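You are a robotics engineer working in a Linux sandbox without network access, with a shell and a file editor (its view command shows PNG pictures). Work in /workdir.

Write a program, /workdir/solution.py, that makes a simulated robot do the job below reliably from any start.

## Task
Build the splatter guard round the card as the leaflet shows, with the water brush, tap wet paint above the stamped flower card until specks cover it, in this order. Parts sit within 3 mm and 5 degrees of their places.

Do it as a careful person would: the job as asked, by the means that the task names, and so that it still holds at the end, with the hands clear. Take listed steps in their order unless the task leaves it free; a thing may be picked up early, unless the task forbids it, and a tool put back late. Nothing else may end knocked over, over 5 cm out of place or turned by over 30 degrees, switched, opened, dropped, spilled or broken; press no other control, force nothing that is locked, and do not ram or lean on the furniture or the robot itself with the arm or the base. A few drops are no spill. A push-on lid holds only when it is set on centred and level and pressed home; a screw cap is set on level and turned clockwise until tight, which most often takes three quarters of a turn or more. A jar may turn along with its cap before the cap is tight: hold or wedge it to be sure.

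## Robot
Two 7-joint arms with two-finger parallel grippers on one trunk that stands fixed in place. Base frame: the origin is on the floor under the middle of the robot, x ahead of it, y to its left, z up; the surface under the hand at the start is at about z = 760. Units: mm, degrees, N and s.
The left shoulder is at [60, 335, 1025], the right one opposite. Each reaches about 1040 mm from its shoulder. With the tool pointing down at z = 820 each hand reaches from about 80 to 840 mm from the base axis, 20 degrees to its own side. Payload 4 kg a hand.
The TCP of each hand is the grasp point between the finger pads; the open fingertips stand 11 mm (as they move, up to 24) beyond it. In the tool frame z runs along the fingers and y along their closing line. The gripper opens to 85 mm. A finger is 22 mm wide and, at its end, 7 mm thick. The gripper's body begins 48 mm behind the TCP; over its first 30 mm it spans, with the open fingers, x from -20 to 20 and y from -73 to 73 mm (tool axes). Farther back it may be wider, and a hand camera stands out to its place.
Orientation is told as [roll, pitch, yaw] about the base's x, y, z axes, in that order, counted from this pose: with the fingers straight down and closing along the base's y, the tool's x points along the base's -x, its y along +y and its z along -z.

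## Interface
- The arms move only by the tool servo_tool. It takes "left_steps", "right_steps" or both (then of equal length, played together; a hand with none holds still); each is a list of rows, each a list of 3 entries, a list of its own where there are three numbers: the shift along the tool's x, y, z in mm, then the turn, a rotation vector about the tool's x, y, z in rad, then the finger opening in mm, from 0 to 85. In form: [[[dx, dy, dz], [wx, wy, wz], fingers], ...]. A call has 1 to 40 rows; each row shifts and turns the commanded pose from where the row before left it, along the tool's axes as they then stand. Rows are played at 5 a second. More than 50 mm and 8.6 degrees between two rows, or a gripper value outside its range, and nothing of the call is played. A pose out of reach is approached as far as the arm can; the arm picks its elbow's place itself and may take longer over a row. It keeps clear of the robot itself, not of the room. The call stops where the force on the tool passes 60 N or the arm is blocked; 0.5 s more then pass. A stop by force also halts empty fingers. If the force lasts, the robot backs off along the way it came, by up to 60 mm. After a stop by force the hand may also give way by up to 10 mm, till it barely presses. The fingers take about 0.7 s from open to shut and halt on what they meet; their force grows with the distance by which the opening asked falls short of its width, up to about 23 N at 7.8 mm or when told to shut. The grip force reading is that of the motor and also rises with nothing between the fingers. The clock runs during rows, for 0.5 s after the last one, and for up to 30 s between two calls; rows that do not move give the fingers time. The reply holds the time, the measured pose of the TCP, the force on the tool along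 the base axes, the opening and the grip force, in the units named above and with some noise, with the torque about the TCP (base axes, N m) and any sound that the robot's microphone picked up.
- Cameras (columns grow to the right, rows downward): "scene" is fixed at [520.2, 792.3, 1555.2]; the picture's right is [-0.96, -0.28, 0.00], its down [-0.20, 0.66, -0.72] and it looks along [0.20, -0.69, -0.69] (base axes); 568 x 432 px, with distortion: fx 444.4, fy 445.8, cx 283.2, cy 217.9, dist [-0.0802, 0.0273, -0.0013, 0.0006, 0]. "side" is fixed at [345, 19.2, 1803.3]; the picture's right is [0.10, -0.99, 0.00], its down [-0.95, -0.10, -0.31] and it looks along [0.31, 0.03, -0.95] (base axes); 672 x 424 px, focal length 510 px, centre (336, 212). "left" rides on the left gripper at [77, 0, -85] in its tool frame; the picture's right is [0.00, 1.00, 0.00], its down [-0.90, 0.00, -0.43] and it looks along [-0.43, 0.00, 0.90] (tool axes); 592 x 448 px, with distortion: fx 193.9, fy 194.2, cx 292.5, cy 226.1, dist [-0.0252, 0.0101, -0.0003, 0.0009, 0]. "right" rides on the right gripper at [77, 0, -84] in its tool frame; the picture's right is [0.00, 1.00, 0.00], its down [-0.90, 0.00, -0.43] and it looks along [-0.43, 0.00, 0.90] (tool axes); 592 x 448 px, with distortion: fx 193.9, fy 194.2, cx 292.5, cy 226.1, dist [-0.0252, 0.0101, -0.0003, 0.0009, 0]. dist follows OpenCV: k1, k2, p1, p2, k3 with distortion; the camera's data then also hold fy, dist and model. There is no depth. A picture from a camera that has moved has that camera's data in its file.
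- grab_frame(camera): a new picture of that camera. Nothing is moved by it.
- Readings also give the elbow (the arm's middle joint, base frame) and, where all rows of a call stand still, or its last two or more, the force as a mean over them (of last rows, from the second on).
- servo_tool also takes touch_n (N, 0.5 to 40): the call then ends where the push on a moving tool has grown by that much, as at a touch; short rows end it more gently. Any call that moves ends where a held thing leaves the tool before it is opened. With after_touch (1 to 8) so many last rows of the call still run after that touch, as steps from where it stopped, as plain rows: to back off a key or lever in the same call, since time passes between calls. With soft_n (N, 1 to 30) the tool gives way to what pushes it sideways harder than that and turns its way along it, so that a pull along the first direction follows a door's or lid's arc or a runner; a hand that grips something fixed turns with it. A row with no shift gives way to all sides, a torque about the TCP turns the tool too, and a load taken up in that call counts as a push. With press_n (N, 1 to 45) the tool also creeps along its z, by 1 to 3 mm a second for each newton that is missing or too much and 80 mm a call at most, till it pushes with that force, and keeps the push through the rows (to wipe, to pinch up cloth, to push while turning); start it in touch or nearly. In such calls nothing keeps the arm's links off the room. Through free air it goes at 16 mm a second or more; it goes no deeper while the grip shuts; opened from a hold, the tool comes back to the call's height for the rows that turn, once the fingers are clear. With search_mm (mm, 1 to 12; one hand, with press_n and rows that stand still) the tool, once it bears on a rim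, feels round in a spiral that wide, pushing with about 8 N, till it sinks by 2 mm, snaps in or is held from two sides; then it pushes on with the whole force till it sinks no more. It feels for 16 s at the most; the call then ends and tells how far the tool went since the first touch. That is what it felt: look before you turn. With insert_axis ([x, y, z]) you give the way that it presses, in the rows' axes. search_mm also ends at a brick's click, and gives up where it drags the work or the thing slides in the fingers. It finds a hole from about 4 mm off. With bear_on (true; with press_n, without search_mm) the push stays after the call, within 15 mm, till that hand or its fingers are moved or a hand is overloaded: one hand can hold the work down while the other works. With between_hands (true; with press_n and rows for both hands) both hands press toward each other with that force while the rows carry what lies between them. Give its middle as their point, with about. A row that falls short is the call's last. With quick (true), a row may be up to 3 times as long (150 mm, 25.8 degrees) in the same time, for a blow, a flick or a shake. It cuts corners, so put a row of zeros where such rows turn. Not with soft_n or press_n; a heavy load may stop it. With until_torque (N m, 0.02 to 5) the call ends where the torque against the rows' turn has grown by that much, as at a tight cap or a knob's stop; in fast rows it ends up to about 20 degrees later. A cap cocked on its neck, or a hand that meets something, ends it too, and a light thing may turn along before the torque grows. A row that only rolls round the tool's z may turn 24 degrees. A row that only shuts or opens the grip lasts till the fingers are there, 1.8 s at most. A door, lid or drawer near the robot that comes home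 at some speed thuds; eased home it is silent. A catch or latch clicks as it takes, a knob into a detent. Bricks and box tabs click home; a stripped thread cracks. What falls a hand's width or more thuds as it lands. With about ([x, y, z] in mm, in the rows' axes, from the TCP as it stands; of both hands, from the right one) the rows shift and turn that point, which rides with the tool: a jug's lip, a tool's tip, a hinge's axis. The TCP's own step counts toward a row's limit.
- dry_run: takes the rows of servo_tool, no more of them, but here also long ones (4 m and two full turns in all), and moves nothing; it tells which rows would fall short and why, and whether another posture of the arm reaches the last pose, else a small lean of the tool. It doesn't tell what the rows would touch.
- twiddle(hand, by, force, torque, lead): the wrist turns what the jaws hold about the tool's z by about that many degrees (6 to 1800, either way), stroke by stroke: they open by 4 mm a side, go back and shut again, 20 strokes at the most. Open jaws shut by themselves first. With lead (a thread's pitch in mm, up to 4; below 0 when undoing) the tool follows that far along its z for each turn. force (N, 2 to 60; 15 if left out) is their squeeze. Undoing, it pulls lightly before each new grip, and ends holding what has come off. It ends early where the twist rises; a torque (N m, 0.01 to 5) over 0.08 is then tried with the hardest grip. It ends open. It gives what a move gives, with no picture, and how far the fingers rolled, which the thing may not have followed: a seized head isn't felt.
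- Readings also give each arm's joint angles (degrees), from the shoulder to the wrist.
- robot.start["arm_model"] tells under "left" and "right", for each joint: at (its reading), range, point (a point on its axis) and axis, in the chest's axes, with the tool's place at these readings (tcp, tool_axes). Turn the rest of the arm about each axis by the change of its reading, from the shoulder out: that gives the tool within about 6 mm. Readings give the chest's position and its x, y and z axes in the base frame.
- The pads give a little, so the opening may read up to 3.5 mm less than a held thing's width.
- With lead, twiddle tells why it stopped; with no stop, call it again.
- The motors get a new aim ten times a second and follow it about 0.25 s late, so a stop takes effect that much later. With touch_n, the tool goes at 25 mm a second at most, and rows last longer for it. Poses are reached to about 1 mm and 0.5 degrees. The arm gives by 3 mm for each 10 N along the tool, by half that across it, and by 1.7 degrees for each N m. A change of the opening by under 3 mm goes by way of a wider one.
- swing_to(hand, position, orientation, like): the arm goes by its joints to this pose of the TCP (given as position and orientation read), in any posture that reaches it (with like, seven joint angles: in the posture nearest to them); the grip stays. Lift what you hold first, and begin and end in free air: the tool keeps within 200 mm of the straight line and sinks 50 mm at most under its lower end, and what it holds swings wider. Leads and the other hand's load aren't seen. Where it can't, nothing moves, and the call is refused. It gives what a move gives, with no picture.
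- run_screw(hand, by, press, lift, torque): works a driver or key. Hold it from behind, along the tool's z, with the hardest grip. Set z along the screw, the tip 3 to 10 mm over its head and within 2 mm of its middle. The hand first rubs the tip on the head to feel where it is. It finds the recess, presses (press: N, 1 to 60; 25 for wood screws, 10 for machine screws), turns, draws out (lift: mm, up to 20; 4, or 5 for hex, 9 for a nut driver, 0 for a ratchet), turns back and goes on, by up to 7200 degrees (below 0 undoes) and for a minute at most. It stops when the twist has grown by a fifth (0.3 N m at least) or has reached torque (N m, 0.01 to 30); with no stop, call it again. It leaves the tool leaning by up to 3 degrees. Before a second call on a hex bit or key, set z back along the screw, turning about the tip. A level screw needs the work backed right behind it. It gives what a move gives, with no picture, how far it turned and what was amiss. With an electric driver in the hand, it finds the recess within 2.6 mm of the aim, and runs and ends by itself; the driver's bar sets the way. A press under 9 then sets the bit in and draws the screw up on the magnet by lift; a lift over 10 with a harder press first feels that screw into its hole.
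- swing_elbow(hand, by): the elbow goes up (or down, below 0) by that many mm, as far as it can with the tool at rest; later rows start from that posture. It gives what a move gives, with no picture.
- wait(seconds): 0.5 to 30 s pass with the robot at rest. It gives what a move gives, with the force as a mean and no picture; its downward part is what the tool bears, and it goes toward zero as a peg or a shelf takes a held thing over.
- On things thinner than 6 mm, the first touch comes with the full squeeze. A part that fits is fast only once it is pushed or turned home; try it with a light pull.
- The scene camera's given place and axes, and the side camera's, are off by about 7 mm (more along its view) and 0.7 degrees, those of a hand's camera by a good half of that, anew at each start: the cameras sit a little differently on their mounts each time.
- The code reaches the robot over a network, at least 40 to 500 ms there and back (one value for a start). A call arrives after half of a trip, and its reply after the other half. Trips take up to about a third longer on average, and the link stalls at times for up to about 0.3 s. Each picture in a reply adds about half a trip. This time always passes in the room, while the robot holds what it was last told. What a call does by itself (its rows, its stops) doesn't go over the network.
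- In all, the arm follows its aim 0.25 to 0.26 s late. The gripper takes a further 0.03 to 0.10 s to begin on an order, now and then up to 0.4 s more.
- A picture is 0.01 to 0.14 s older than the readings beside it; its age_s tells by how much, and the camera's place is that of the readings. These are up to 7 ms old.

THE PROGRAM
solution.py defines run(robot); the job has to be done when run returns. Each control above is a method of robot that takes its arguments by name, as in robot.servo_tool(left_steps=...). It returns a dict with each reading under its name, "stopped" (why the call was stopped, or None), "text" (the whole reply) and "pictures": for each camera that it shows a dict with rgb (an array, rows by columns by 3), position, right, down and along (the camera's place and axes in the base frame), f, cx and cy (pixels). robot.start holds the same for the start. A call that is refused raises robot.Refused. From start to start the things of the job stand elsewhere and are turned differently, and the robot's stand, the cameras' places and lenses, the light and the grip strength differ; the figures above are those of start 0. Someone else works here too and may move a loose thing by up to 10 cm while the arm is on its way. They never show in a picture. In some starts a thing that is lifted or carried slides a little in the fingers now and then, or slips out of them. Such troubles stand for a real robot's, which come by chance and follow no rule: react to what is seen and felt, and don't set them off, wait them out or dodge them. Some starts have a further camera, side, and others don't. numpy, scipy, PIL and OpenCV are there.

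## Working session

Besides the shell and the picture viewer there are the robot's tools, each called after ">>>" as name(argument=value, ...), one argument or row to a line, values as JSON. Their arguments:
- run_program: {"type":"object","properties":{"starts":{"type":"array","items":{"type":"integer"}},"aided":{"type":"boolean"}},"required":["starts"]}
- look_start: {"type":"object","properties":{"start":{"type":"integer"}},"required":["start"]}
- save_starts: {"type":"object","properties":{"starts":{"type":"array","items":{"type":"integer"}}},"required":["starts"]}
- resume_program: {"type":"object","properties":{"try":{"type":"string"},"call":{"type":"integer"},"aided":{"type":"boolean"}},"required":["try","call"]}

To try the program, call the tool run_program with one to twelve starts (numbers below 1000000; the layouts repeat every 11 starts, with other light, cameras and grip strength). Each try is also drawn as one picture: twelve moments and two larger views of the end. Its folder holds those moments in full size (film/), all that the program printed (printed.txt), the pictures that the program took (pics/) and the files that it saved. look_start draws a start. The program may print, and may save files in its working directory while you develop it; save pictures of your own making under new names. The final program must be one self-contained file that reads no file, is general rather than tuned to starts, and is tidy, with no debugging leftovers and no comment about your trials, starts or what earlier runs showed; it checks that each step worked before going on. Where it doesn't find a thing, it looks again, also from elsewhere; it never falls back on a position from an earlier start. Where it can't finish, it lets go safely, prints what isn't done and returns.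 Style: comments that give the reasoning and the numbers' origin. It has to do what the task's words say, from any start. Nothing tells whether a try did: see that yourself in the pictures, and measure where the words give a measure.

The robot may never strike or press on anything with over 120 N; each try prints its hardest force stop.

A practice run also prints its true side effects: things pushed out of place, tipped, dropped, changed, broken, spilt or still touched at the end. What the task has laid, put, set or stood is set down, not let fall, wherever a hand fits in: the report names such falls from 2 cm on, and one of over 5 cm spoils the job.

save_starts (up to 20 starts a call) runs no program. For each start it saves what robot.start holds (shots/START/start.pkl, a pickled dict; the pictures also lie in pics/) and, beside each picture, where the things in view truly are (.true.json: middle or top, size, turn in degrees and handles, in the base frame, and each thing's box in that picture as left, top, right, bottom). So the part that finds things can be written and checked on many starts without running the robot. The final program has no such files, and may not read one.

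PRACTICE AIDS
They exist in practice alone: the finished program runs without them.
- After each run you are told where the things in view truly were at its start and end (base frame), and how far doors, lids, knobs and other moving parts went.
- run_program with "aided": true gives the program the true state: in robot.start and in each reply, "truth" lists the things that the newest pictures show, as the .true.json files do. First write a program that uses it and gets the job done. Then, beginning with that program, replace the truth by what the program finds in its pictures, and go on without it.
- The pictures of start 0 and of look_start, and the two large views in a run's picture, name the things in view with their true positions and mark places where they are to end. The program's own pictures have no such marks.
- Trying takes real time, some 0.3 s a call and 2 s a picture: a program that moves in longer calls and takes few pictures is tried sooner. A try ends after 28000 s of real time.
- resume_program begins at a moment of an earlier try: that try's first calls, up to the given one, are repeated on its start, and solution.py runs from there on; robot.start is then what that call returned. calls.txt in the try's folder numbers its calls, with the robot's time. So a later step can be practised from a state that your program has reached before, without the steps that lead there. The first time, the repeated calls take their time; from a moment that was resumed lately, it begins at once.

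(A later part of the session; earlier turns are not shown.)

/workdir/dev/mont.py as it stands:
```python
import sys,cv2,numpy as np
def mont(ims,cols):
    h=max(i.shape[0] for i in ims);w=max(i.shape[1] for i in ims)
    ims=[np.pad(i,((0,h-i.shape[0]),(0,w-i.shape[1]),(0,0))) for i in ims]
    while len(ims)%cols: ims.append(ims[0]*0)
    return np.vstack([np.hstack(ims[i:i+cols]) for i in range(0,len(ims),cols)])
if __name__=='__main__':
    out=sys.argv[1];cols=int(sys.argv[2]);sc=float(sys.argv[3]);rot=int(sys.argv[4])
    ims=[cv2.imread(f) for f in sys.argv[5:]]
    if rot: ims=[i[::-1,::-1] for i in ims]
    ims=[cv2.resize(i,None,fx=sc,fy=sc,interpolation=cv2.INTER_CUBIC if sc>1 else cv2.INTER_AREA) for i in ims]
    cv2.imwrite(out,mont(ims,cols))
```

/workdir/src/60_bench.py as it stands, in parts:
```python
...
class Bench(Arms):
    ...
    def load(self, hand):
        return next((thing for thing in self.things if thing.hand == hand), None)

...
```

```bash
cd /workdir; sort -n /tmp/mem.txt | tail -1; for s in 121 122 124 126 128 130; do echo "== $s"; grep "^  specks" runs/065_start$s/log.txt | sed 's/x \[.*cells//;s/shares.*//' ; done
```

```text
1907
== 121
  specks 8 new 8  [[0, 0, 0, 0, 2, 0], [0, 0, 0, 0, 0, 1], [1, 1, 1, 0, 1, 1]] 
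  specks 11 new 6  [[0, 0, 0, 0, 0, 0], [0, 0, 1, 1, 0, 2], [2, 1, 1, 1, 1, 1]] 
  specks 25 new 15  [[0, 2, 0, 1, 1, 0], [0, 5, 3, 1, 0, 3], [2, 1, 1, 1, 3, 1]] 
  specks 49 new 26  [[1, 4, 0, 3, 1, 0], [4, 14, 3, 3, 0, 4], [2, 1, 2, 3, 3, 1]] 
  specks 53 new 8  [[1, 4, 0, 4, 1, 0], [3, 14, 3, 4, 0, 4], [2, 3, 2, 4, 3, 1]] 
  specks 56 new 5  [[1, 4, 0, 5, 1, 0], [3, 14, 3, 4, 0, 5], [2, 2, 2, 5, 4, 1]] 
  specks 74 new 15  [[1, 4, 1, 4, 2, 0], [5, 15, 3, 5, 0, 8], [4, 6, 3, 6, 5, 2]] 
== 122
  specks 44 new 44  [[0, 0, 1, 3, 5, 0], [0, 0, 3, 2, 5, 6], [2, 2, 1, 6, 3, 5]] 
  specks 83 new 40  [[3, 3, 3, 7, 8, 0], [4, 3, 3, 5, 5, 7], [7, 7, 2, 8, 4, 4]] 
  specks 77 new 15  [[3, 3, 3, 1, 9, 0], [5, 2, 6, 1, 6, 8], [7, 7, 3, 4, 5, 4]] 
  specks 123 new 51  [[3, 7, 3, 2, 9, 0], [8, 7, 7, 5, 6, 9], [20, 12, 6, 12, 2, 5]] 
  specks 136 new 23  [[3, 9, 4, 2, 14, 0], [6, 9, 7, 3, 10, 8], [18, 12, 10, 13, 3, 5]] 
  specks 153 new 18  [[4, 11, 4, 3, 13, 0], [7, 9, 9, 7, 11, 8], [20, 14, 11, 13, 3, 6]] 
== 124
  specks 34 new 34  [[0, 0, 1, 6, 7, 0], [0, 0, 2, 4, 6, 2], [0, 1, 0, 2, 3, 0]] 
  specks 90 new 57  [[2, 2, 2, 7, 9, 0], [2, 0, 2, 10, 13, 6], [4, 2, 1, 16, 9, 3]] 
  specks 119 new 31  [[4, 5, 2, 11, 8, 0], [5, 2, 3, 11, 15, 6], [6, 5, 5, 18, 10, 3]] 
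  specks 143 new 32  [[4, 7, 3, 12, 10, 0], [6, 13, 6, 12, 14, 6], [8, 9, 4, 16, 10, 3]] 
  specks 154 new 20  [[3, 9, 5, 13, 10, 0], [7, 13, 3, 13, 17, 8], [7, 10, 4, 17, 12, 3]] 
  specks 184 new 35  [[4, 17, 5, 14, 10, 0], [8, 18, 4, 14, 22, 9], [7, 11, 5, 20, 12, 4]] 
  specks 211 new 36  [[3, 18, 6, 16, 14, 0], [7, 18, 5, 15, 25, 11], [10, 14, 6, 24, 13, 6]] 
== 126
  specks 35 new 35  [[0, 1, 1, 4, 3, 0], [0, 2, 0, 7, 3, 1], [1, 4, 1, 2, 3, 2]] 
  specks 75 new 40  [[0, 6, 1, 6, 3, 0], [5, 5, 0, 11, 5, 3], [9, 7, 2, 3, 7, 2]] 
  specks 110 new 37  [[1, 9, 3, 7, 5, 0], [6, 12, 2, 15, 5, 3], [11, 10, 3, 6, 9, 3]] 
  specks 151 new 47  [[1, 10, 3, 8, 8, 0], [6, 17, 4, 18, 10, 5], [15, 15, 0, 13, 12, 6]] 
  specks 175 new 33  [[1, 11, 2, 9, 10, 0], [7, 18, 3, 17, 12, 9], [15, 18, 2, 14, 19, 8]] 
  specks 199 new 31  [[1, 11, 7, 10, 13, 0], [8, 19, 5, 19, 13, 9], [21, 18, 3, 14, 20, 8]] 
  specks 218 new 30  [[1, 13, 7, 13, 14, 1], [7, 21, 4, 18, 15, 9], [24, 21, 2, 17, 22, 9]] 
== 128
  specks 49 new 49  [[0, 0, 0, 2, 7, 0], [0, 2, 3, 8, 4, 3], [0, 1, 1, 9, 8, 1]] 
  specks 91 new 43  [[6, 8, 2, 2, 7, 0], [4, 11, 2, 9, 4, 3], [4, 6, 2, 10, 9, 2]] 
  specks 125 new 43  [[6, 10, 6, 7, 8, 0], [5, 11, 7, 13, 7, 6], [3, 10, 2, 13, 8, 3]] 
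  specks 152 new 32  [[7, 10, 7, 6, 8, 0], [5, 15, 7, 15, 9, 7], [6, 11, 3, 19, 12, 5]] 
== 130
  specks 42 new 42  [[0, 0, 2, 7, 5, 0], [0, 1, 1, 5, 8, 2], [0, 0, 1, 7, 1, 2]] 
  specks 75 new 37  [[0, 7, 3, 7, 5, 0], [6, 7, 3, 6, 7, 3], [5, 3, 1, 9, 1, 2]] 
  specks 101 new 29  [[0, 7, 3, 8, 13, 0], [6, 7, 3, 8, 13, 5], [6, 3, 1, 12, 4, 2]] 
  specks 149 new 53  [[2, 9, 3, 11, 14, 0], [9, 12, 4, 12, 18, 10], [10, 5, 1, 15, 9, 5]] 
  specks 180 new 35  [[3, 16, 4, 14, 13, 0], [12, 18, 5, 13, 18, 9], [13, 9, 1, 16, 11, 5]] 
  specks 196 new 24  [[3, 15, 5, 17, 13, 0], [13, 17, 6, 14, 22, 10], [13, 9, 1, 20, 10, 8]] 
  specks 198 new 3  [[3, 18, 5, 17, 12, 0], [12, 18, 6, 12, 22, 11], [13, 10, 1, 21, 8, 9]] 
```

```bash
cd /workdir; python3 - <<'E'
import cv2,glob,numpy as np
ims=[cv2.imread(sorted(glob.glob(f'runs/065_start{s}/card*.png'))[-1]) for s in (121,122,124,126,128,130)]
cv2.imwrite('view/a.png',np.vstack([np.hstack(ims[:3]),np.hstack(ims[3:])]))
E
```

```text
(no output)
```

View /workdir/view/a.png

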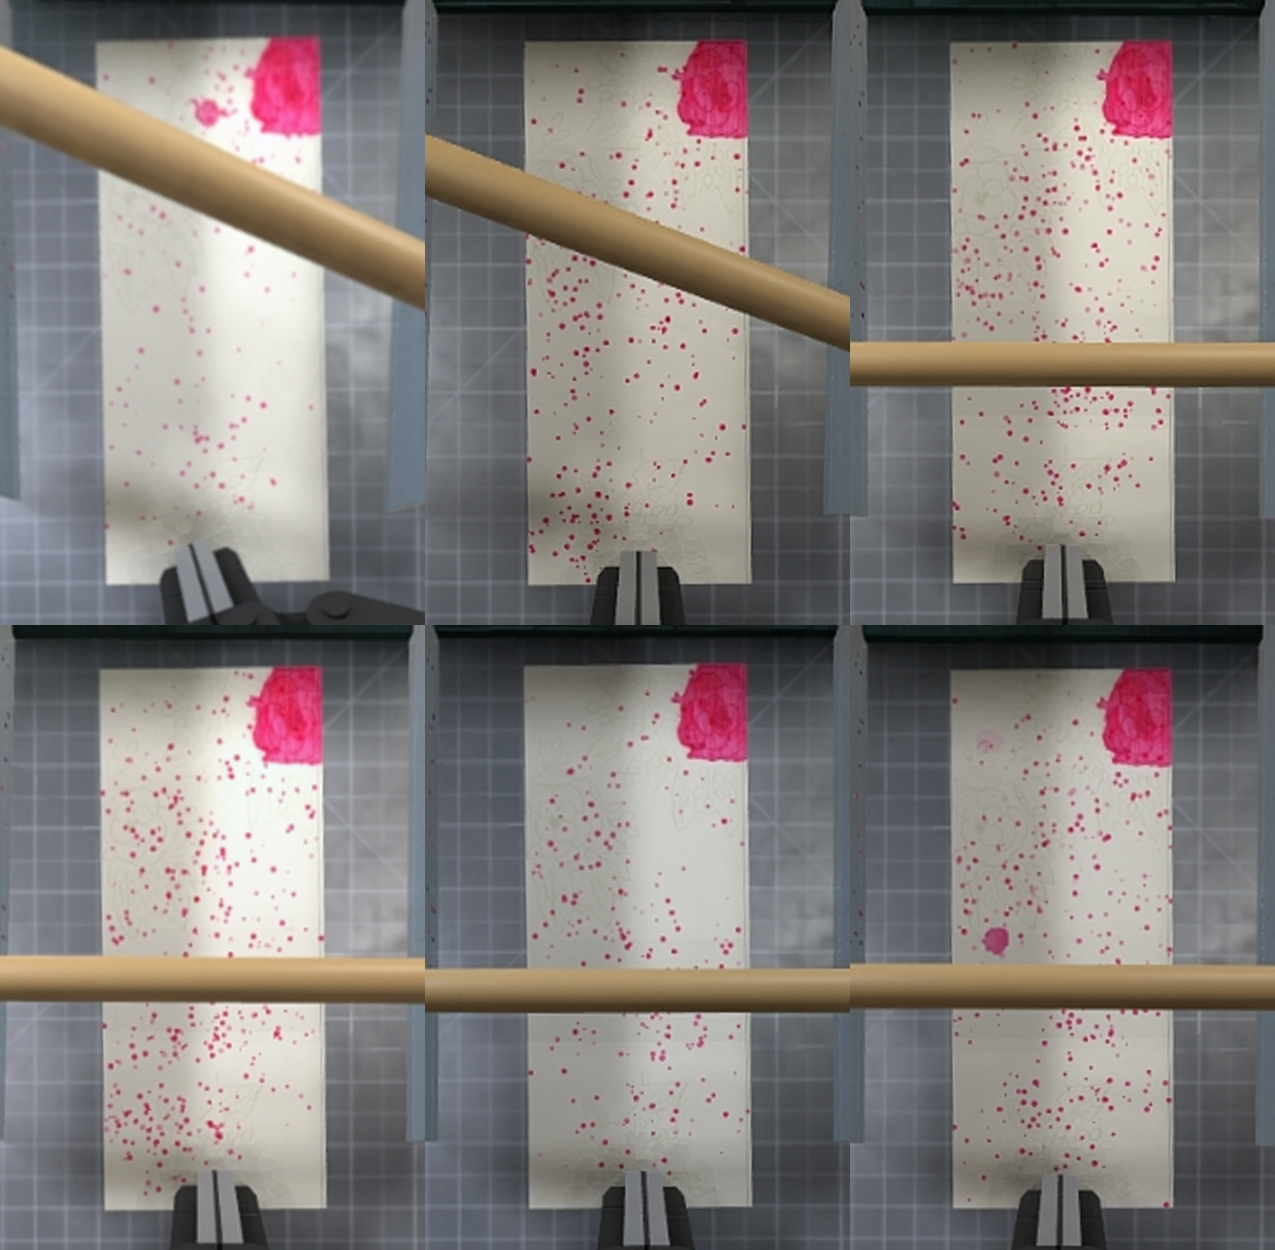

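```bash
cd /workdir; cat > dev/track.py <<'E'
import pickle,glob,sys,numpy as np
d,words=sys.argv[1],sys.argv[2:]
last={}
for f in sorted(glob.glob(f'/workdir/runs/{d}/p[0-9]*.pkl')):
    r=pickle.load(open(f,'rb'))
    for t in r.get('truth') or []:
        if any(w in t['name'] for w in words):
            k=t['name']; v=np.array([*t['centre'],t.get('yaw') or 0])
            old=last.setdefault(k,[])
            if not any(np.abs(v-o).max()<1.6 for o in old[-2:]):
                print(f[-7:-4],k,v,t.get('tilt')); old.append(v)
E
python3 dev/track.py 065_start121 rod rail | tail -22; python3 dev/track.py 065_start122 rod rail | tail -14
```

```text
001 wooden tapping rod [ 687. -186.  786.  -90.] 90
004 green guard rail [876. 279. 770. -90.] 0
208 wooden tapping rod [695. 283. 873.   0.] 90
213 wooden tapping rod [694. 282. 826.   0.] 90
220 wooden tapping rod [695. 279. 823.   0.] 90
273 wooden tapping rod [701. 277. 823. 178.] 90
273 green guard rail [880. 279. 770. -92.] 0
302 wooden tapping rod [ 718.  269.  833. -163.] 97
306 wooden tapping rod [717. 269. 833. 180.] 97
337 wooden tapping rod [719. 268. 833. -82.] 97
400 wooden tapping rod [717. 268. 833. -69.] 97
426 wooden tapping rod [724. 276. 831. -51.] 96
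430 wooden tapping rod [723. 277. 831. -54.] 96
459 wooden tapping rod [721. 277. 832. -74.] 96
542 wooden tapping rod [771. 273. 841.  15.] 90
547 wooden tapping rod [769. 278. 841.  16.] 90
567 wooden tapping rod [767. 278. 841.  17.] 90
607 wooden tapping rod [698. 287. 876.  -2.] 90
614 wooden tapping rod [700. 285. 874.  36.] 96
619 wooden tapping rod [700. 286. 832.  36.] 96
630 wooden tapping rod [700. 284. 832.  34.] 96
001 wooden tapping rod [ 591. -193.  786.  -90.] 90
001 green guard rail [776. 279. 770. -90.] 0
207 wooden tapping rod [597. 280. 873.   0.] 90
212 wooden tapping rod [596. 278. 827.   0.] 90
216 wooden tapping rod [597. 278. 823.   0.] 90
326 wooden tapping rod [617. 281. 832. 165.] 96
330 wooden tapping rod [616. 278. 832. 165.] 96
372 wooden tapping rod [620. 277. 832. 168.] 96
520 wooden tapping rod [619. 274. 831. 167.] 96
599 wooden tapping rod [617. 273. 832. 167.] 96
610 wooden tapping rod [597. 279. 875.  -5.] 88
615 wooden tapping rod [597. 277. 829.  -4.] 88
619 wooden tapping rod [597. 278. 823.   1.] 90
```

```bash
cd /workdir; sed -n '/^#258 /,/^#275 /p' runs/065_start121/log.txt | cut -c1-260; echo ......; sed -n '/^#312 /,/^#327 /p' runs/065_start122/log.txt | cut -c1-260
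```

```text
#258 t566.7  L1 [629.1, 510.3, 913.9] F[-0.5, 0.1, -0.3] w18.7   
#259 t568.4  L4 [629.0, 510.2, 914.1] F[1.1, 0.8, 0.0] w13.4   
  pinch left 11.4 6.2 13.4
#260 t569.7  R2 [678.6, 445.7, 901.0] F[-0.3, -0.4, 0.0] w28.9   
#261 t571.5  R3 [678.3, 446.0, 900.5] F[0.5, 0.4, 0.4] w84.9   
#262 pic left 
#263 pic right 
  refit brush [-0.84  0.05 -0.48 -0.   -0.71 -0.01] 0.69 rival []
  nozzle -0.5 1.2998936
  crept 1.59 0.75 TRUE (array([-1.13, -0.02,  0.8 ]), array([100.52,  -0.36,   0.23])) 6.0
#264 t575.4  R3 [611.3, 393.7, 925.5] F[-0.2, -0.6, 0.7] w0.0   
#265 t578.6  L12 [651.4, 560.3, 920.8] F[1.3, -0.4, 0.4] w13.4 q[-44, 35, -20, 100, -35, 14, 62] e1372   
#266 pic left 
  refit palette [ 0.16 -0.18 -0.06 -0.    0.02 -0.17] 0.95 rival []
#267 t584.5  L24 [651.2, 559.7, 910.0] F[0.8, 0.0, 0.4] w13.4 q[-45, 36, -22, 101, -34, 12, 62] e1366   
  tap pose (-10, 8) 155
#268 t587.3  R6 [646.6, 270.4, 948.7] F[-0.1, 0.3, 0.5] w85.1   
#269 t590.5  L12 [659.0, 391.0, 941.1] F[-0.8, -0.8, 0.2] w13.4 q[-66, 73, -58, 88, -35, 45, 104] e1157   
#270 t592.0  R4 [711.6, 322.1, 924.9] F[0.3, 0.1, 0.2] w85.1   
  tap pose (-10, 8) 155
#271 t593.4  L3 [659.9, 391.2, 940.9] F[0.2, -0.3, 0.0] w13.4 R3 [714.1, 321.7, 924.8] F[-0.1, -0.1, 0.6] w85.1   
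#272 t597.5  L15 [661.6, 390.5, 942.0] F[0.0, 0.0, 0.0] w13.4 q[-66, 73, -58, 88, -36, 44, 105] e1152 R15 [714.9, 321.3, 925.3] F[-0.2, 0.4, 0.5] w85.1 q[36, 68, -27, 62, -29, -31, -54] e1180 {'quick': 1.0}  
#273 pic left 
#274 pic right 
  refit brush [ 0.88 -0.01  0.68  0.    1.12  0.01] 0.41 rival [(array([-7.87,  0.09,  0.6 , -0.02,  9.66, -0.17]), 0.61)]
  nozzle 9.0 1.5922706
  crept 1.15 -2.24 TRUE (array([-0.71, -0.35,  0.98]), array([99.86,  0.37, -4.6 ])) 5.8
  tap pose (60, 16) 155
#275 t600.6  L6 [728.6, 400.5, 938.4] F[0.2, 0.4, 0.6] w13.4 R6 [784.8, 330.6, 924.9] F[0.8, -0.4, -0.2] w85.1   
......
#312 t648.0  R3 [578.4, 445.0, 902.0] F[0.6, 0.0, 0.3] w85.2   
#313 pic left 
#314 pic right 
  refit brush [-0.11 -0.08 -0.23 -0.   -0.53  0.05] 0.83 rival []
  nozzle 0.5 1.3764682
  crept -0.29 1.23 TRUE (array([-0.89,  0.25, -0.5 ]), array([100.35,   0.53,   0.08])) 6.1
#315 t651.1  R3 [510.6, 390.8, 927.4] F[0.1, -0.2, -0.3] w0.0   
#316 t654.2  L12 [550.8, 560.1, 921.5] F[0.0, -0.5, -0.8] w13.4 q[-57, 28, -25, 116, -62, 13, 96] e1399   
#317 t657.8  R14 [532.7, 279.5, 803.4] F[-0.6, 0.1, 0.4] w0.0 q[50, 75, -49, 40, -101, -74, 92] e1137   
#318 pic right 
  specks 83 new 40 x [ 0 12  6  5  0  3  5  4  2  3  0  0] y [ 6  9  3  8 11  3] cells [[3, 3, 3, 7, 8, 0], [4, 3, 3, 5, 5, 7], [7, 7, 2, 8, 4, 4]] shares [[8, 9, 3, 9, 9, 0], [4, 9, 3, 9, 9, 9], [8, 9, 3, 9, 9, 9]]
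#319 pic left 
  refit palette [ 0.17  0.13 -0.03 -0.01  0.01 -0.04] 0.97 rival []
#320 t664.2  L24 [552.1, 558.3, 911.6] F[-0.9, -0.2, 0.6] w13.4 q[-56, 29, -25, 117, -69, 12, 103] e1395   
  tap pose (-30, 8) 130
#321 t669.0  R15 [525.8, 267.6, 923.8] F[0.0, 1.3, 1.0] w84.9 q[28, 70, -58, 100, -25, -72, -42] e1172   
#322 t672.7  L14 [540.1, 390.2, 917.4] F[0.7, 0.4, 0.4] w13.4 q[-66, 59, -31, 108, -63, 60, 137] e1246   
#323 t674.2  R4 [594.5, 322.4, 900.4] F[0.1, 0.6, 0.7] w84.9   
  tap pose (-30, 8) 130
#324 t675.6  L3 [539.7, 391.3, 916.5] F[0.1, 0.1, -0.7] w13.4 R3 [594.3, 322.5, 900.5] F[-0.2, -0.3, 0.6] w84.9   
#325 t679.3  L15 [538.4, 391.5, 915.7] F[-0.5, -0.4, 0.2] w13.4 q[-66, 59, -30, 108, -62, 61, 138] e1242 R15 [594.9, 318.7, 901.4] F[-0.3, 0.5, -1.3] w84.9 q[30, 75, -56, 82, -24, -59, -37] e1139 {'quick': 1.0}  
#326 pic left 
#327 pic right 
```

```bash
cd /workdir; cat dev/common.py; cat src/40_parts.py; sed -n '/^def fingertip/,$p' src/10_geom.py; grep -n "def hand_boxes" -A22 src/*.py | head -60
```

```text
import pickle,time,sys,glob,os
sys.path.insert(0,'/workdir/dev')
from mont import mont
for _f in sorted(glob.glob('/workdir/src/[1-8]*.py')): exec(compile(open(_f).read(),_f,'exec'))
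np.set_printoptions(precision=2,suppress=True,linewidth=170)
def readpose(r,h): return pose(r[h+'_position'],Rotation.from_euler('xyz',r[h+'_orientation'],degrees=True).as_matrix()@np.diag([-1,1,-1.]))
def oldpic(f,eye):
    r=pickle.load(open(f,'rb'));h=list(r['pictures'])[0]
    if 'read' in r: return Picture(r['pictures'][h],eye,r['read'][h+'_gripper_width'],[(readpose(r['read'],k),hand_boxes(max(0,r['read'][k+'_gripper_width']),4)[:(-5 if k==h else 99)]) for k in SHOULDER],readpose(r['read'],h)@CAMERA)
    p=Picture(r['pictures'][h],eye,85);p.hands=[(p.stated@inv(CAMERA),finger_boxes(85))];return p
def draw(p,items,size=360,others=(),pad=12,centre=None,half=None):
    q=np.vstack([p.project(apply(T,s.edges[:,:3])) for s,T in items])
    q=np.clip(q,0,[591,447]);c=(q.min(0)+q.max(0))/2;r=(q.max(0)-q.min(0)).max()/2+pad
    if centre is not None: c=p.project(np.array(centre,float));r=half
    k=size/(2*r);M=np.array([[k,0,-(c[0]-r)*k],[0,k,-(c[1]-r)*k]])
    im=cv2.warpAffine(np.clip(p.balanced(),0,255).astype(np.uint8)[...,::-1].copy(),M,(size,size),flags=cv2.INTER_CUBIC)
    for s,T in items:
        e,o=edges_in_view(s,T,p,others)
        for a,kind in zip(p.project(apply(T,e[:,:3]))@M[:,:2].T+M[:,2],e[:,12]): cv2.circle(im,(int(a[0]*8),int(a[1]*8)),7,(0,0,255) if kind!=2 else (0,255,0),-1,cv2.LINE_AA,3)
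    return im
def log(*a): print(*[np.round(x, 2) if isinstance(x, float) else x for x in a])
def brief(T): return f"{np.round(T[:3,3],1)} rpy{np.round(Rotation.from_matrix(T[:3,:3]).as_euler('xyz',degrees=True),1)}"
def state(f):
    d=pickle.load(open(f,'rb')); E={h:Eye() for h in OTHER}
    for h in E: E[h].mount,E[h].gain=d['eyes'][h]
    return d,E
def pic(run,n,E):
    f=glob.glob(f'/workdir/runs/{run}*/p{n:03d}.pkl')[0]; r=pickle.load(open(f,'rb')); p=oldpic(f,E[list(r['pictures'])[0]]); p.truth=r.get('truth'); p.read=r['read']; return p
def show(ims,cols,name='a'):
    f=f'/workdir/view/{name}.png'
    if os.path.exists(f): os.remove(f)
    cv2.imwrite(f,mont(ims,cols))
class Fake:
    def __init__(s,read): s.start=read; s.n=0
def job(statefile,read,src='/workdir/dev/job_a.py'):
    exec(open(src).read(),globals()); j=Job(Fake(read)); j.restore(statefile); return j
def survey_data(n,run='052'):
    R=f'{run}_start{n}'; d,E=state(f'/workdir/runs/{R}/a.state'); P={h:[] for h in OTHER}; tr={}
    for f in sorted(glob.glob(f'/workdir/runs/{R}/p*.pkl'))[2:]:
        p=pic(R,int(os.path.basename(f)[1:-4]),E); P['left' if p.eye is E['left'] else 'right'].append(p)
        for t in p.truth: tr[t['name'],tuple(np.round(np.array(t['centre'])/8))]=t
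    return d,P,list(tr.values())

# ---------------------------------------------------------------- the things, as measured

BOARD_TOP = TABLE + 9
SPAN = 80.0              # from the rail's middle to each post


def tenon_and_pin(s):
    return s.block((-4.9, -4.9, -40), (4.9, 4.9, -30)).barrel(Z, 30, 39, 4).barrel(Z, 39, 43, 4, 3).rim(43 * Z, Z, 3)


def post_shape():
    """28 square and 60 tall, a 3.6 groove down each side, a square tenon below, a pin on top."""
    s, half, lip = Shape("post", "wood", 4), 14, 1.8
    for u, v in ((X, Y), (Y, -X), (-X, -Y), (-Y, X)):
        s.solid(lip * (u + v) - 30 * Z, half * (u + v) + 29.4 * Z)
        s.line(half * (u + v) - 30 * Z, half * (u + v) + 28 * Z, u, v)
        for a, b in ((u, v), (v, u)):
            s.line(half * a + lip * b - 30 * Z, half * a + lip * b + 28 * Z, a, -b, DARK)
            for z, up, out, gap in ((-30, -Z, half, lip), (29.6, Z, 13.7, 2.2)):      # the top edges are chamfered
                s.line(out * a + gap * b + z * Z, out * (a + b) + z * Z, up, a)
                s.line(6 * a + gap * b + z * Z, half * a + gap * b + z * Z, up, -b, DARK)
    return tenon_and_pin(s.solid((-5, -5, -30), (5, 5, 30)))


def board_shape():
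    """The parts board: two post holders, slotted blocks for three panels, two cradles for the rod."""
    s = Shape("board", "wood", 7).block((-115, -115, -9), (115, 115, 0))
    for side in (1, -1):
        s.block((70 * side - 16, -34, 0), (70 * side + 16, -2, 12)).rim([70 * side, -18, 12], Z, 5.4, "hole")
        s.solid((60 * side - 4, -111, 0), (60 * side + 4, -90, 18), (1, 1, 5))
        for y in (100, 62, 24):
            s.solid((45 * side - 10, y - 9, 0), (45 * side + 10, y + 9, 14))
    return s


def long_panel_shape():
    """208 by 73; at +x a tongue that passes over the rail, near -x the notch for the rod."""
    outline = [(-104, -36.5), (96, -36.5), (96, -21.5), (104, -21.5), (104, 36.5),
               (-64.2, 36.5), (-64.2, 18), (-75.2, 18), (-75.2, 36.5), (-104, 36.5)]
    s = Shape("long panel", "any", 5).prism(outline, -1.5, 1.5, (X, Z, Y))
    return s.solid((-104, -1.5, -36.5), (96, 1.5, 18)).solid((-64, -1.5, -21.5), (104, 1.5, 36.5)).solid((-104, -1.5, 17), (-75, 1.5, 36.5))


def palette_shape():
    """170 by 80, in four columns of wells. The tops of its walls are brighter than anything beside them."""
    s = Shape("palette", "any", 5).solid((-85, -40, -15), (85, 40, 0))
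    for side in (1, -1):
        s.line((-81, 40 * side, 0), (81, 40 * side, 0), Z, side * Y, DARK)
        for x in (85, 43.5, 2, -39.5):
            s.line((x * side, -36, 0), (x * side, 36, 0), Z, side * X, DARK)
    return s.spot("crimson", (-33, 20, -11), (-35, 30, -10), (-10, 28, -10))


# The rail's frame is the guard's: on its top face, x away from the card, y along it.
RAIL = Shape("rail", "teal", 5).block((-14, -97, -14), (14, 97, 0)).square_hole(0, SPAN, 0, 5.1).square_hole(0, -SPAN, 0, 5.1)
POST = post_shape()
POST_ENDS = tenon_and_pin(Shape("post's ends", "wood", 2).solid((-14, -14, -29.9), (14, 14, 29.9)))
SHORT = Shape("short panel", "any", 4).block((-74.5, -1.5, -29.5), (74.5, 1.5, 29.5))
LONG = long_panel_shape()
for panel, half in ((SHORT, 65), (LONG, 90)):
    panel.spot("tinted", *itertools.product(np.linspace(-half, half, 4), [0], (-22, 0, 22)))
BRACE = Shape("brace", "wood", 5).block((-97, -12, -5), (97, 12, 5))
for end, face in itertools.product((SPAN, -SPAN), (Z, -Z)):
    BRACE.rim(end * X + 5 * face, face, 4.25, "hole")
ROD = Shape("rod", "any", 5).barrel(X, -92, 92, 5).barrel(X, 92, 104, 9).barrel(X, -104, -92, 9)
for end in (X, -X):
    ROD.rim(103.5 * end, end, 8.5).rim(92 * end, -end, 8.5)
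ROD.spot("teal", 98 * X, -98 * X)
BRUSH = Shape("brush", "any", 4).barrel(X, -52, 62, 6.5).barrel(X, 62, 80, 6.5, 5).barrel(X, 80, 95, 5, 2)
BRUSH.rim(52 * X, X, 6.5, "collar", 32).rim(-52 * X, -X, 6, n=24)
BRUSH.spot("dark", 58 * X, 70 * X, 80 * X, 88 * X).spot("fair", -45 * X, -15 * X, 15 * X, 40 * X)
BOARD = board_shape()
CARD = Shape("card", "any", 6).block((-108, -44.5, -0.4), (108, 44.5, 0))
PALETTE = palette_shape()
JAR = Shape("jar", "any", 5).rim([0, 0, 82], Z, 29.6, n=36).solid((-35, -20, 0), (35, 20, 82)).solid((-20, -35, 0), (20, 35, 82)).solid((-29, -29, 0), (29, 29, 82))
# The leaflet stands just behind the rail and leans back by 17 degrees.
LEAFLET = Shape("leaflet", "any", 5).solid((0, -135, 0), (1, 295, 292))
BEHIND_RAIL = shift(23, 0, -14) @ turn(Y, 17)

# Where the leaflet has the parts, in the rail's frame.
PLACES = {
    "left post": shift(0, SPAN, 30),
    "right post": shift(0, -SPAN, 30),
    "back": level(0, 0, 29.5, 90),
    "left side": shift(-110.3, SPAN, 22.5),
    "right side": shift(-110.3, -SPAN, 22.5),
    "top": level(0, 0, 65, 90),
    "bar": level(-180, 0, 45.5, 90),
}

src/20_camera.py:17:def hand_boxes(opening, slices=1):
src/20_camera.py-18-    """Boxes (low corner, high corner) in the tool frame that enclose the hand.
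src/20_camera.py-19-
src/20_camera.py-20-    Pads and body follow the task's figures, the links and the rest the hand's
src/20_camera.py-21-    outline in the other hand's camera. More slices follow the links more closely.
src/20_camera.py-22-    """
src/20_camera.py-23-    g, t = opening / 2, fingertip(opening)
src/20_camera.py-24-    crank = np.radians(39 - 0.54 * opening)
src/20_camera.py-25-    knuckle = np.array([30.6 + 31.7 * np.cos(crank), -83.5 + 31.7 * np.sin(crank)])
src/20_camera.py-26-    side = [((-11, g, t - 38), (11, g + 7, t)), ((-8, g + 7, t - 40), (8, g + 12.5, t - 7))]
src/20_camera.py-27-    for a, b, half in (((g + 7.5, t - 44.5), (g + 25.5, t - 51), 13.5), ((g + 25.5, t - 51), knuckle, 13.5),
src/20_camera.py-28-                       ((13.2, -77.5), (g + 7.5, t - 44.5), 19.5)):
src/20_camera.py-29-        joints = np.linspace(a, b, slices + 1)
src/20_camera.py-30-        side += [((-half, *(np.minimum(p, q) - 5.5)), (half, *(np.maximum(p, q) + 5.5))) for p, q in zip(joints, joints[1:])]
src/20_camera.py-31-    boxes = side + [((x0, -y1, z0), (x1, -y0, z1)) for (x0, y0, z0), (x1, y1, z1) in side]
src/20_camera.py-32-    return np.array(boxes + [((-20, -knuckle[0] - 5.5, -100), (20, knuckle[0] + 5.5, -63)),
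src/20_camera.py-33-                             ((-38, -38, -240), (38, 38, -80)),
src/20_camera.py-34-                             ((-47, -47, -355), (47, 47, -240)),
src/20_camera.py-35-                             ((-56, -16, -125), (-35, 16, -78)),
src/20_camera.py-36-                             ((35, -48, -180), (86, 48, -128)),
src/20_camera.py-37-                             ((60, -16, -120), (100, 16, -79))], float)
src/20_camera.py-38-
src/20_camera.py-39-
```

```bash
cd /workdir; cat > dev/v.py <<'E'
import pickle,sys,cv2,numpy as np
ims=[]
for a in sys.argv[1:]:
    if '_' in a: d=a; continue
    r=pickle.load(open(f'/workdir/runs/{d}/p{int(a):03d}.pkl','rb'))
    im=np.ascontiguousarray(np.array(list(r['pictures'].values())[0]['rgb'],np.uint8)[...,::-1]); cv2.putText(im,a,(5,20),0,.7,(0,255,255),2); ims.append(im)
n=2 if len(ims) in(2,4) else 3
while len(ims)%n and len(ims)>1: ims.append(ims[0]*0)
cv2.imwrite('/workdir/view/a.png',np.vstack([np.hstack(ims[i:i+n]) for i in range(0,len(ims),n)]))
E
python3 dev/v.py 065_start121 263 273 274 065_start122 318 326 327
```

```text
(no output)
```

View /workdir/view/a.png

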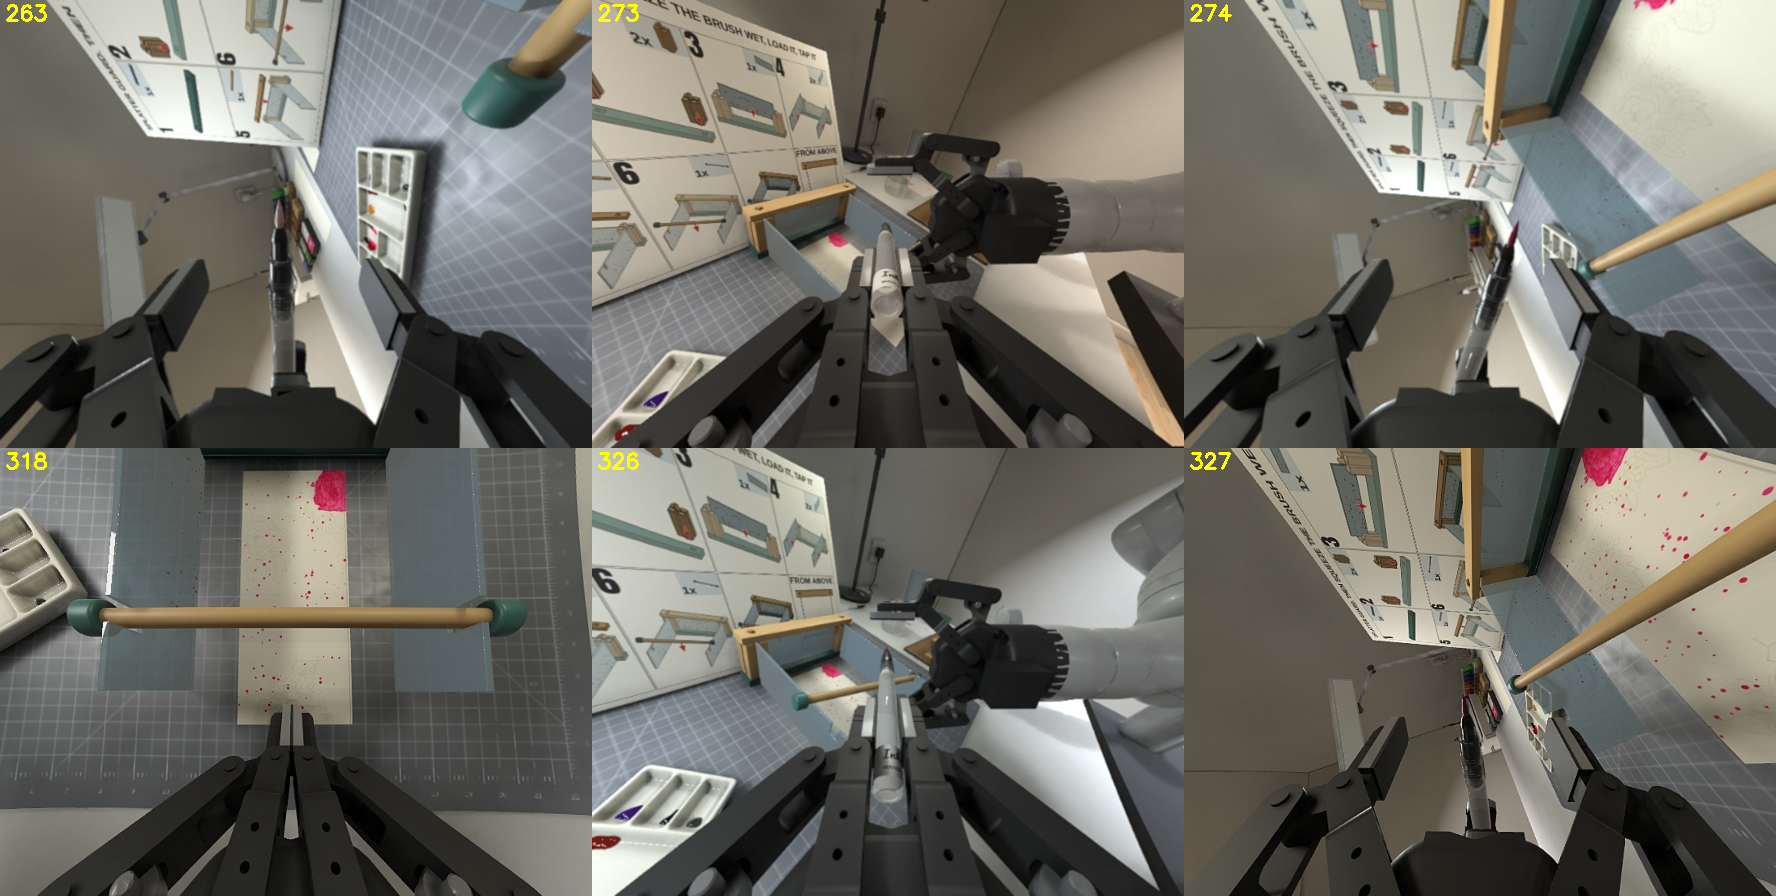

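```bash
cd /workdir; cat dev/t_lost.py | head -30; ls runs/065_start121/*.state runs/065_start122/*.state | tr '\n' ' '; for s in 121 122 126 130; do echo; echo == $s; sed -n '/===== load 0/,/===== put/p' runs/065_start$s/log.txt | grep "crept\|quick\|pinch\|MISHAP\|===\|tap pose" | sed 's/TRUE.*)) /F/; s/ L15.*//; s/^#[0-9]* t.*/TAP/;s/===== /\n/;s/tap pose (-40, 125) [0-9]*//' | tr '\n' ' ' | sed 's/  */ /g;s/load/\nload/g;s/pinch left/pl/g;s/pinch right/pr/g;s/tap pose //g' ; done
```

```text
exec(open('/workdir/dev/common.py').read())
exec(open('/workdir/dev/devkit.py').read().split('def restore')[1].join(['def restore','']).split('def true_error')[0])
def true_thing(s,shape):
    w=shape.name.split()[0]; return 'TRUE',{(tuple(t['centre']),t.get('yaw'),t.get('tilt')) for p in P for t in p.truth or [] if w in t['name'] and 'cover' not in t['name']}
def save(*a): pass
def setup(run,state_,ns):
    global P
    f=glob.glob(f'/workdir/runs/{run}/{state_}*.state')[0]; d,E=state(f); j=Painter(Fake(d['read'])); restore(j,f)
    P=[pic(run,n,j.eyes) for n in ns]; j.last=P[-1].read if P else j.last
    return j
import re
def cases(run):
    L=open(f'/workdir/runs/{run}/log.txt').read()
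    for m in re.finditer(r'SAVED lost call (\d+)\n((?:(?:#|  tight).*\n)+)',L):
        yield int(m[1]),[int(x) for x in re.findall(r'#(\d+) pic',m[2])]
def replay(run,n,ns):
    j=setup(run,f'lost_{n}',ns); t=[t for t in j.things if t.lost][0]
    place=np.clip(t.T[:2,3],(380,-600),(j.home[0,3]-80,600)); r=Relief(P,place-250,place+250)
    T=j.search(t.shape,r,[t.T,*j.slots(t.shape)]); return j,t,T
runs/065_start121/back_77.state runs/065_start121/bar_195.state runs/065_start121/bar_583.state runs/065_start121/bar_597.state runs/065_start121/bar_612.state runs/065_start121/left_post_31.state runs/065_start121/left_side_110.state runs/065_start121/left_side_532.state runs/065_start121/left_side_552.state runs/065_start121/load_251.state runs/065_start121/load_278.state runs/065_start121/load_307.state runs/065_start121/load_338.state runs/065_start121/load_369.state runs/065_start121/load_401.state runs/065_start121/load_431.state runs/065_start121/load_460.state runs/065_start121/lost_499.state runs/065_start121/lost_584.state runs/065_start121/put_476.state runs/065_start121/right_post_55.state runs/065_start121/right_side_133.state runs/065_start121/right_side_568.state runs/065_start121/top_159.state runs/065_start122/back_90.state runs/065_start122/bar_197.state runs/065_start122/bar_521.state runs/065_start122/bar_558.state runs/065_start122/bar_600.state runs/065_start122/left_post_31.state runs/065_start122/left_side_122.state runs/065_start122/left_side_506.state runs/065_start122/load_246.state runs/065_start122/load_274.state runs/065_start122/load_303.state runs/065_start122/load_331.state runs/065_start122/load_373.state runs/065_start122/load_404.state runs/065_start122/load_434.state runs/065_start122/lost_472.state runs/065_start122/lost_521.state runs/065_start122/lost_558.state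 runs/065_start122/put_450.state runs/065_start122/right_post_73.state runs/065_start122/right_side_148.state runs/065_start122/right_side_587.state runs/065_start122/top_171.state 
== 121
 
load 0 pr 11.4 3.6 12.2 pl 11.4 6.2 13.4 crept 1.59 0.75 F6.0 (-10, 8) 155 (-10, 8) 155 TAP crept 1.15 -2.24 F5.8 (60, 16) 155 TAP crept 0.54 -3.88 F5.9 
load 1 pr 11.4 2.3 12.0 pl 11.4 6.0 13.2 crept -1.27 -0.25 F5.9 (-10, 8) 155 (-10, 8) 155 TAP crept -2.05 -0.01 F6.1 (60, 16) 155 TAP crept -3.73 -3.82 F5.5 
load 2 pr 11.4 12.1 11.8 pl 11.4 6.1 13.0 crept -2.55 -0.59 F5.9 (-40, 8) 130 (-40, 8) 130 TAP crept -1.97 -0.88 F6.1 (40, 8) 165 TAP crept -3.27 -5.33 F6.1 
load 3 pr 11.4 4.6 12.1 pl 11.4 6.6 13.3 pl 11.62 5.9 13.3 crept 0.98 -0.48 F5.7 (-50, 8) 130 (-50, 8) 130 TAP crept 1.99 -1.36 F5.7 (40, 8) 165 TAP crept -1.35 0.42 F5.7 
load 4 pr 11.62 2.3 12.1 pl 11.62 4.0 13.2 pl 11.32 7.0 13.2 pl 11.62 3.9 13.2 pl 11.3 6.1 13.2 crept -1.48 1.45 F6.3 (0, 16) 160 (0, 16) 160 TAP crept -1.3 -1.6 F6.5 (60, 8) 155 TAP crept -4.32 -1.44 F6.2 
load 5 pr 11.3 3.9 12.3 pl 11.3 4.2 13.2 pl 11.04 5.6 13.2 crept -0.47 -0.64 F6.1 (10, 16) 155 (10, 16) 155 TAP crept -0.02 -2.23 F5.6 (60, 8) 155 TAP crept -3.6 -1.88 F5.6 
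load 6 pr 11.04 4.4 12.2 pl 11.04 5.8 13.1 crept -1.18 -0.07 F6.4 (-20, 16) 155 (-20, 16) 155 TAP crept -3.58 -2.74 F5.9 (60, 8) 155 TAP crept -2.47 -2.13 F5.7 
load 7 pr 11.04 4.4 11.9 pl 11.04 4.7 13.2 crept 0.16 -0.1 F5.0 put back 
== 122
 
load 0 pr 10.68 3.3 12.6 pl 10.68 3.6 12.9 pl 10.6 5.0 12.9 crept 1.3 0.46 F5.3 (-10, 8) 160 (-10, 8) 160 TAP crept -4.22 3.33 F5.0 (60, 16) 160 TAP crept -2.82 7.33 F5.6 
load 1 pr 10.6 3.1 12.2 pl 10.6 6.0 13.3 crept -1.29 0.55 F6.6 (-60, 8) 130 (-60, 8) 130 TAP crept -1.76 -0.57 F6.2 (0, 8) 160 TAP crept -4.01 -0.04 F6.4 
load 2 pr 10.6 8.3 11.9 pl 10.6 6.1 13.4 crept -0.29 1.23 F6.1 (-30, 8) 130 (-30, 8) 130 TAP crept 2.96 2.22 F6.2 (60, 16) 160 TAP crept -11.32 1.91 F6.3 
load 3 pr 10.6 4.1 12.7 pl 10.6 6.2 13.2 crept 11.01 -0.72 F6.7 (-40, 8) 130 (-40, 8) 130 TAP crept 24.03 1.05 F6.8 pr 10.6 5.9 12.8 pl 10.6 5.7 13.1 crept -17.33 -1.49 F5.8 (40, 8) 165 TAP crept -15.49 -1.8 F5.0 
load 4 pr 10.6 4.6 11.9 pl 10.6 5.8 13.1 crept -1.67 -0.31 F5.9 (60, 16) 160 (60, 16) 160 TAP crept -7.24 3.1 F5.6 (-40, 0) 130 TAP crept -6.64 8.27 F5.7 
load 5 pr 10.6 9.1 12.1 pl 10.6 5.3 13.0 crept -0.68 0.82 F6.2 (30, 8) 170 (30, 8) 170 TAP crept -2.41 2.97 F5.6 (-60, 0) 130 TAP crept 9.77 3.29 F5.4 
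load 6 pr 10.6 5.0 12.7 pl 10.6 6.4 13.2 crept -14.27 0.7 F6.2 put back 
== 126
 
load 0 pr 11.4 2.2 12.2 pl 11.4 3.5 13.1 pl 11.0 4.9 13.1 crept 0.35 -0.31 F5.0 (-10, 8) 160 (-10, 8) 160 TAP crept -2.23 5.82 F5.1 (60, 16) 160 TAP crept -4.33 4.79 F4.6 
load 1 pr 11.0 7.9 12.3 pl 11.0 4.0 13.4 pl 10.7 4.7 13.4 crept 0.54 0.3 F4.5 (-50, 8) 130 (-50, 8) 130 TAP crept -0.94 10.18 F4.5 pr 10.7 3.8 12.2 pl 10.7 4.8 13.1 crept 1.59 0.36 F4.8 (60, 16) 160 TAP crept 0.69 1.79 F5.1 
load 2 pr 10.7 3.5 12.2 pl 10.7 5.0 13.2 crept -0.31 0.35 F5.8 (-30, 8) 130 (-30, 8) 130 TAP crept -4.17 4.4 F5.6 (60, 16) 160 TAP crept -6.68 5.16 F5.9 
load 3 pr 10.7 2.3 12.1 pl 10.7 4.3 13.2 pl 10.6 4.9 13.2 crept -1.84 -0.99 F4.7 (70, 8) 155 (70, 8) 155 TAP crept -2.22 -0.38 F5.2 (-20, 8) 155 TAP crept 18.06 -0.96 F4.5 
load 4 pr 10.6 7.2 13.6 pl 10.6 3.6 13.1 pl 10.6 4.8 13.1 crept -25.05 -1.06 F5.1 (-20, 8) 155 (-20, 8) 155 TAP crept -29.93 -0.84 F5.0 pr 10.6 3.4 12.4 pl 10.6 4.3 13.5 pl 10.6 5.6 13.5 crept -0.7 -0.52 F5.9 (70, 8) 155 TAP crept -2.76 0.58 F4.9 
load 5 pr 10.6 3.2 12.1 pl 10.6 5.6 13.2 crept -2.29 -0.12 F5.0 (-20, 8) 155 (-20, 8) 155 TAP crept -5.46 5.7 F5.3 (-60, 0) 130 TAP crept -4.53 12.01 F5.3 
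load 6 pr 10.6 4.6 12.0 pl 10.6 5.4 13.3 crept -2.26 -0.07 F4.2 (-50, 0) 130 (-50, 0) 130 TAP crept -7.6 9.11 F4.9 pr 10.6 5.5 11.9 pl 10.6 5.0 13.6 crept 0.83 1.08 F4.5 (-10, 16) 160 TAP crept -19.74 1.7 F4.5 
load 7 pr 10.6 8.6 11.4 pl 10.6 4.0 13.3 pl 10.6 4.8 13.3 crept 19.58 -0.88 F5.1 put back 
== 130
 
load 0 pr 11.4 2.7 11.9 pl 11.4 5.7 13.0 crept 1.27 0.52 F5.5 (-10, 8) 160 (-10, 8) 160 TAP crept -1.27 -3.43 F10.5 pr 11.4 2.4 12.1 pl 11.4 6.8 13.3 pl 11.66 5.8 13.3 crept 1.11 0.29 F5.3 (60, 16) 160 TAP crept -2.34 -0.08 F5.3 
load 1 pr 11.66 3.8 12.5 pl 11.66 5.6 13.5 crept -0.2 0.06 F5.7 (-60, 16) 130 (-60, 16) 130 TAP crept -1.95 -1.72 F5.7 (-50, 8) 130 TAP crept -7.15 -1.34 F5.2 
load 2 pr 11.66 2.4 12.0 pl 11.66 5.7 13.3 crept -1.12 1.08 F6.5 (60, 16) 160 (60, 16) 160 TAP crept -10.51 0.14 F6.0 MISHAP the right hand was stopped: stopped in row 4 (right hand): the held thing left the tool; the commanded pose is now the measured one crept -8.05 0.77 F6.3 
load 3 pr 11.66 5.7 12.9 pl 11.66 5.8 13.2 crept -0.44 -0.08 F5.3 (-60, 8) 130 (-60, 8) 130 TAP crept -3.33 -0.74 F5.5 (70, 24) 155 TAP crept -6.73 -0.58 F5.8 
load 4 MISHAP the right hand was stopped: stopped in row 4 (right hand): the held thing left the tool; the commanded pose is now the measured one crept -7.03 1.32 F5.3 
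load 4 pr 11.66 2.9 11.9 pl 11.66 6.5 13.1 pl 11.8 4.9 13.1 crept 0.45 0.01 F5.7 (-30, 16) 130 (-30, 16) 130 TAP crept -4.25 3.97 F4.5 (-50, 0) 130 TAP crept -8.95 7.51 F4.5 
load 5 pr 11.8 3.5 12.0 pl 11.8 5.6 13.3 crept 0.55 -0.89 F4.9 (-20, 16) 155 (-20, 16) 155 TAP crept 13.51 -0.36 F6.0 pr 11.8 5.7 12.9 pl 11.8 35.7 13.2 pl 11.8 4.7 13.2 crept -17.17 -0.65 F4.8 (70, 8) 155 TAP crept -9.63 0.98 F4.1 
load 6 pr 11.8 5.8 13.2 pl 11.8 5.8 13.1 crept -15.36 0.03 F5.3 (-20, 16) 155 (-20, 16) 155 TAP crept -18.3 -1.94 F5.9 pr 11.8 2.3 12.7 pl 11.8 5.8 13.5 crept -0.04 -0.25 F5.1 (70, 8) 155 TAP crept -5.51 5.92 F6.1 
load 7 pr 11.8 2.0 12.1 pl 11.8 5.9 13.3 crept 0.45 -1.01 F5.9 put back 
```

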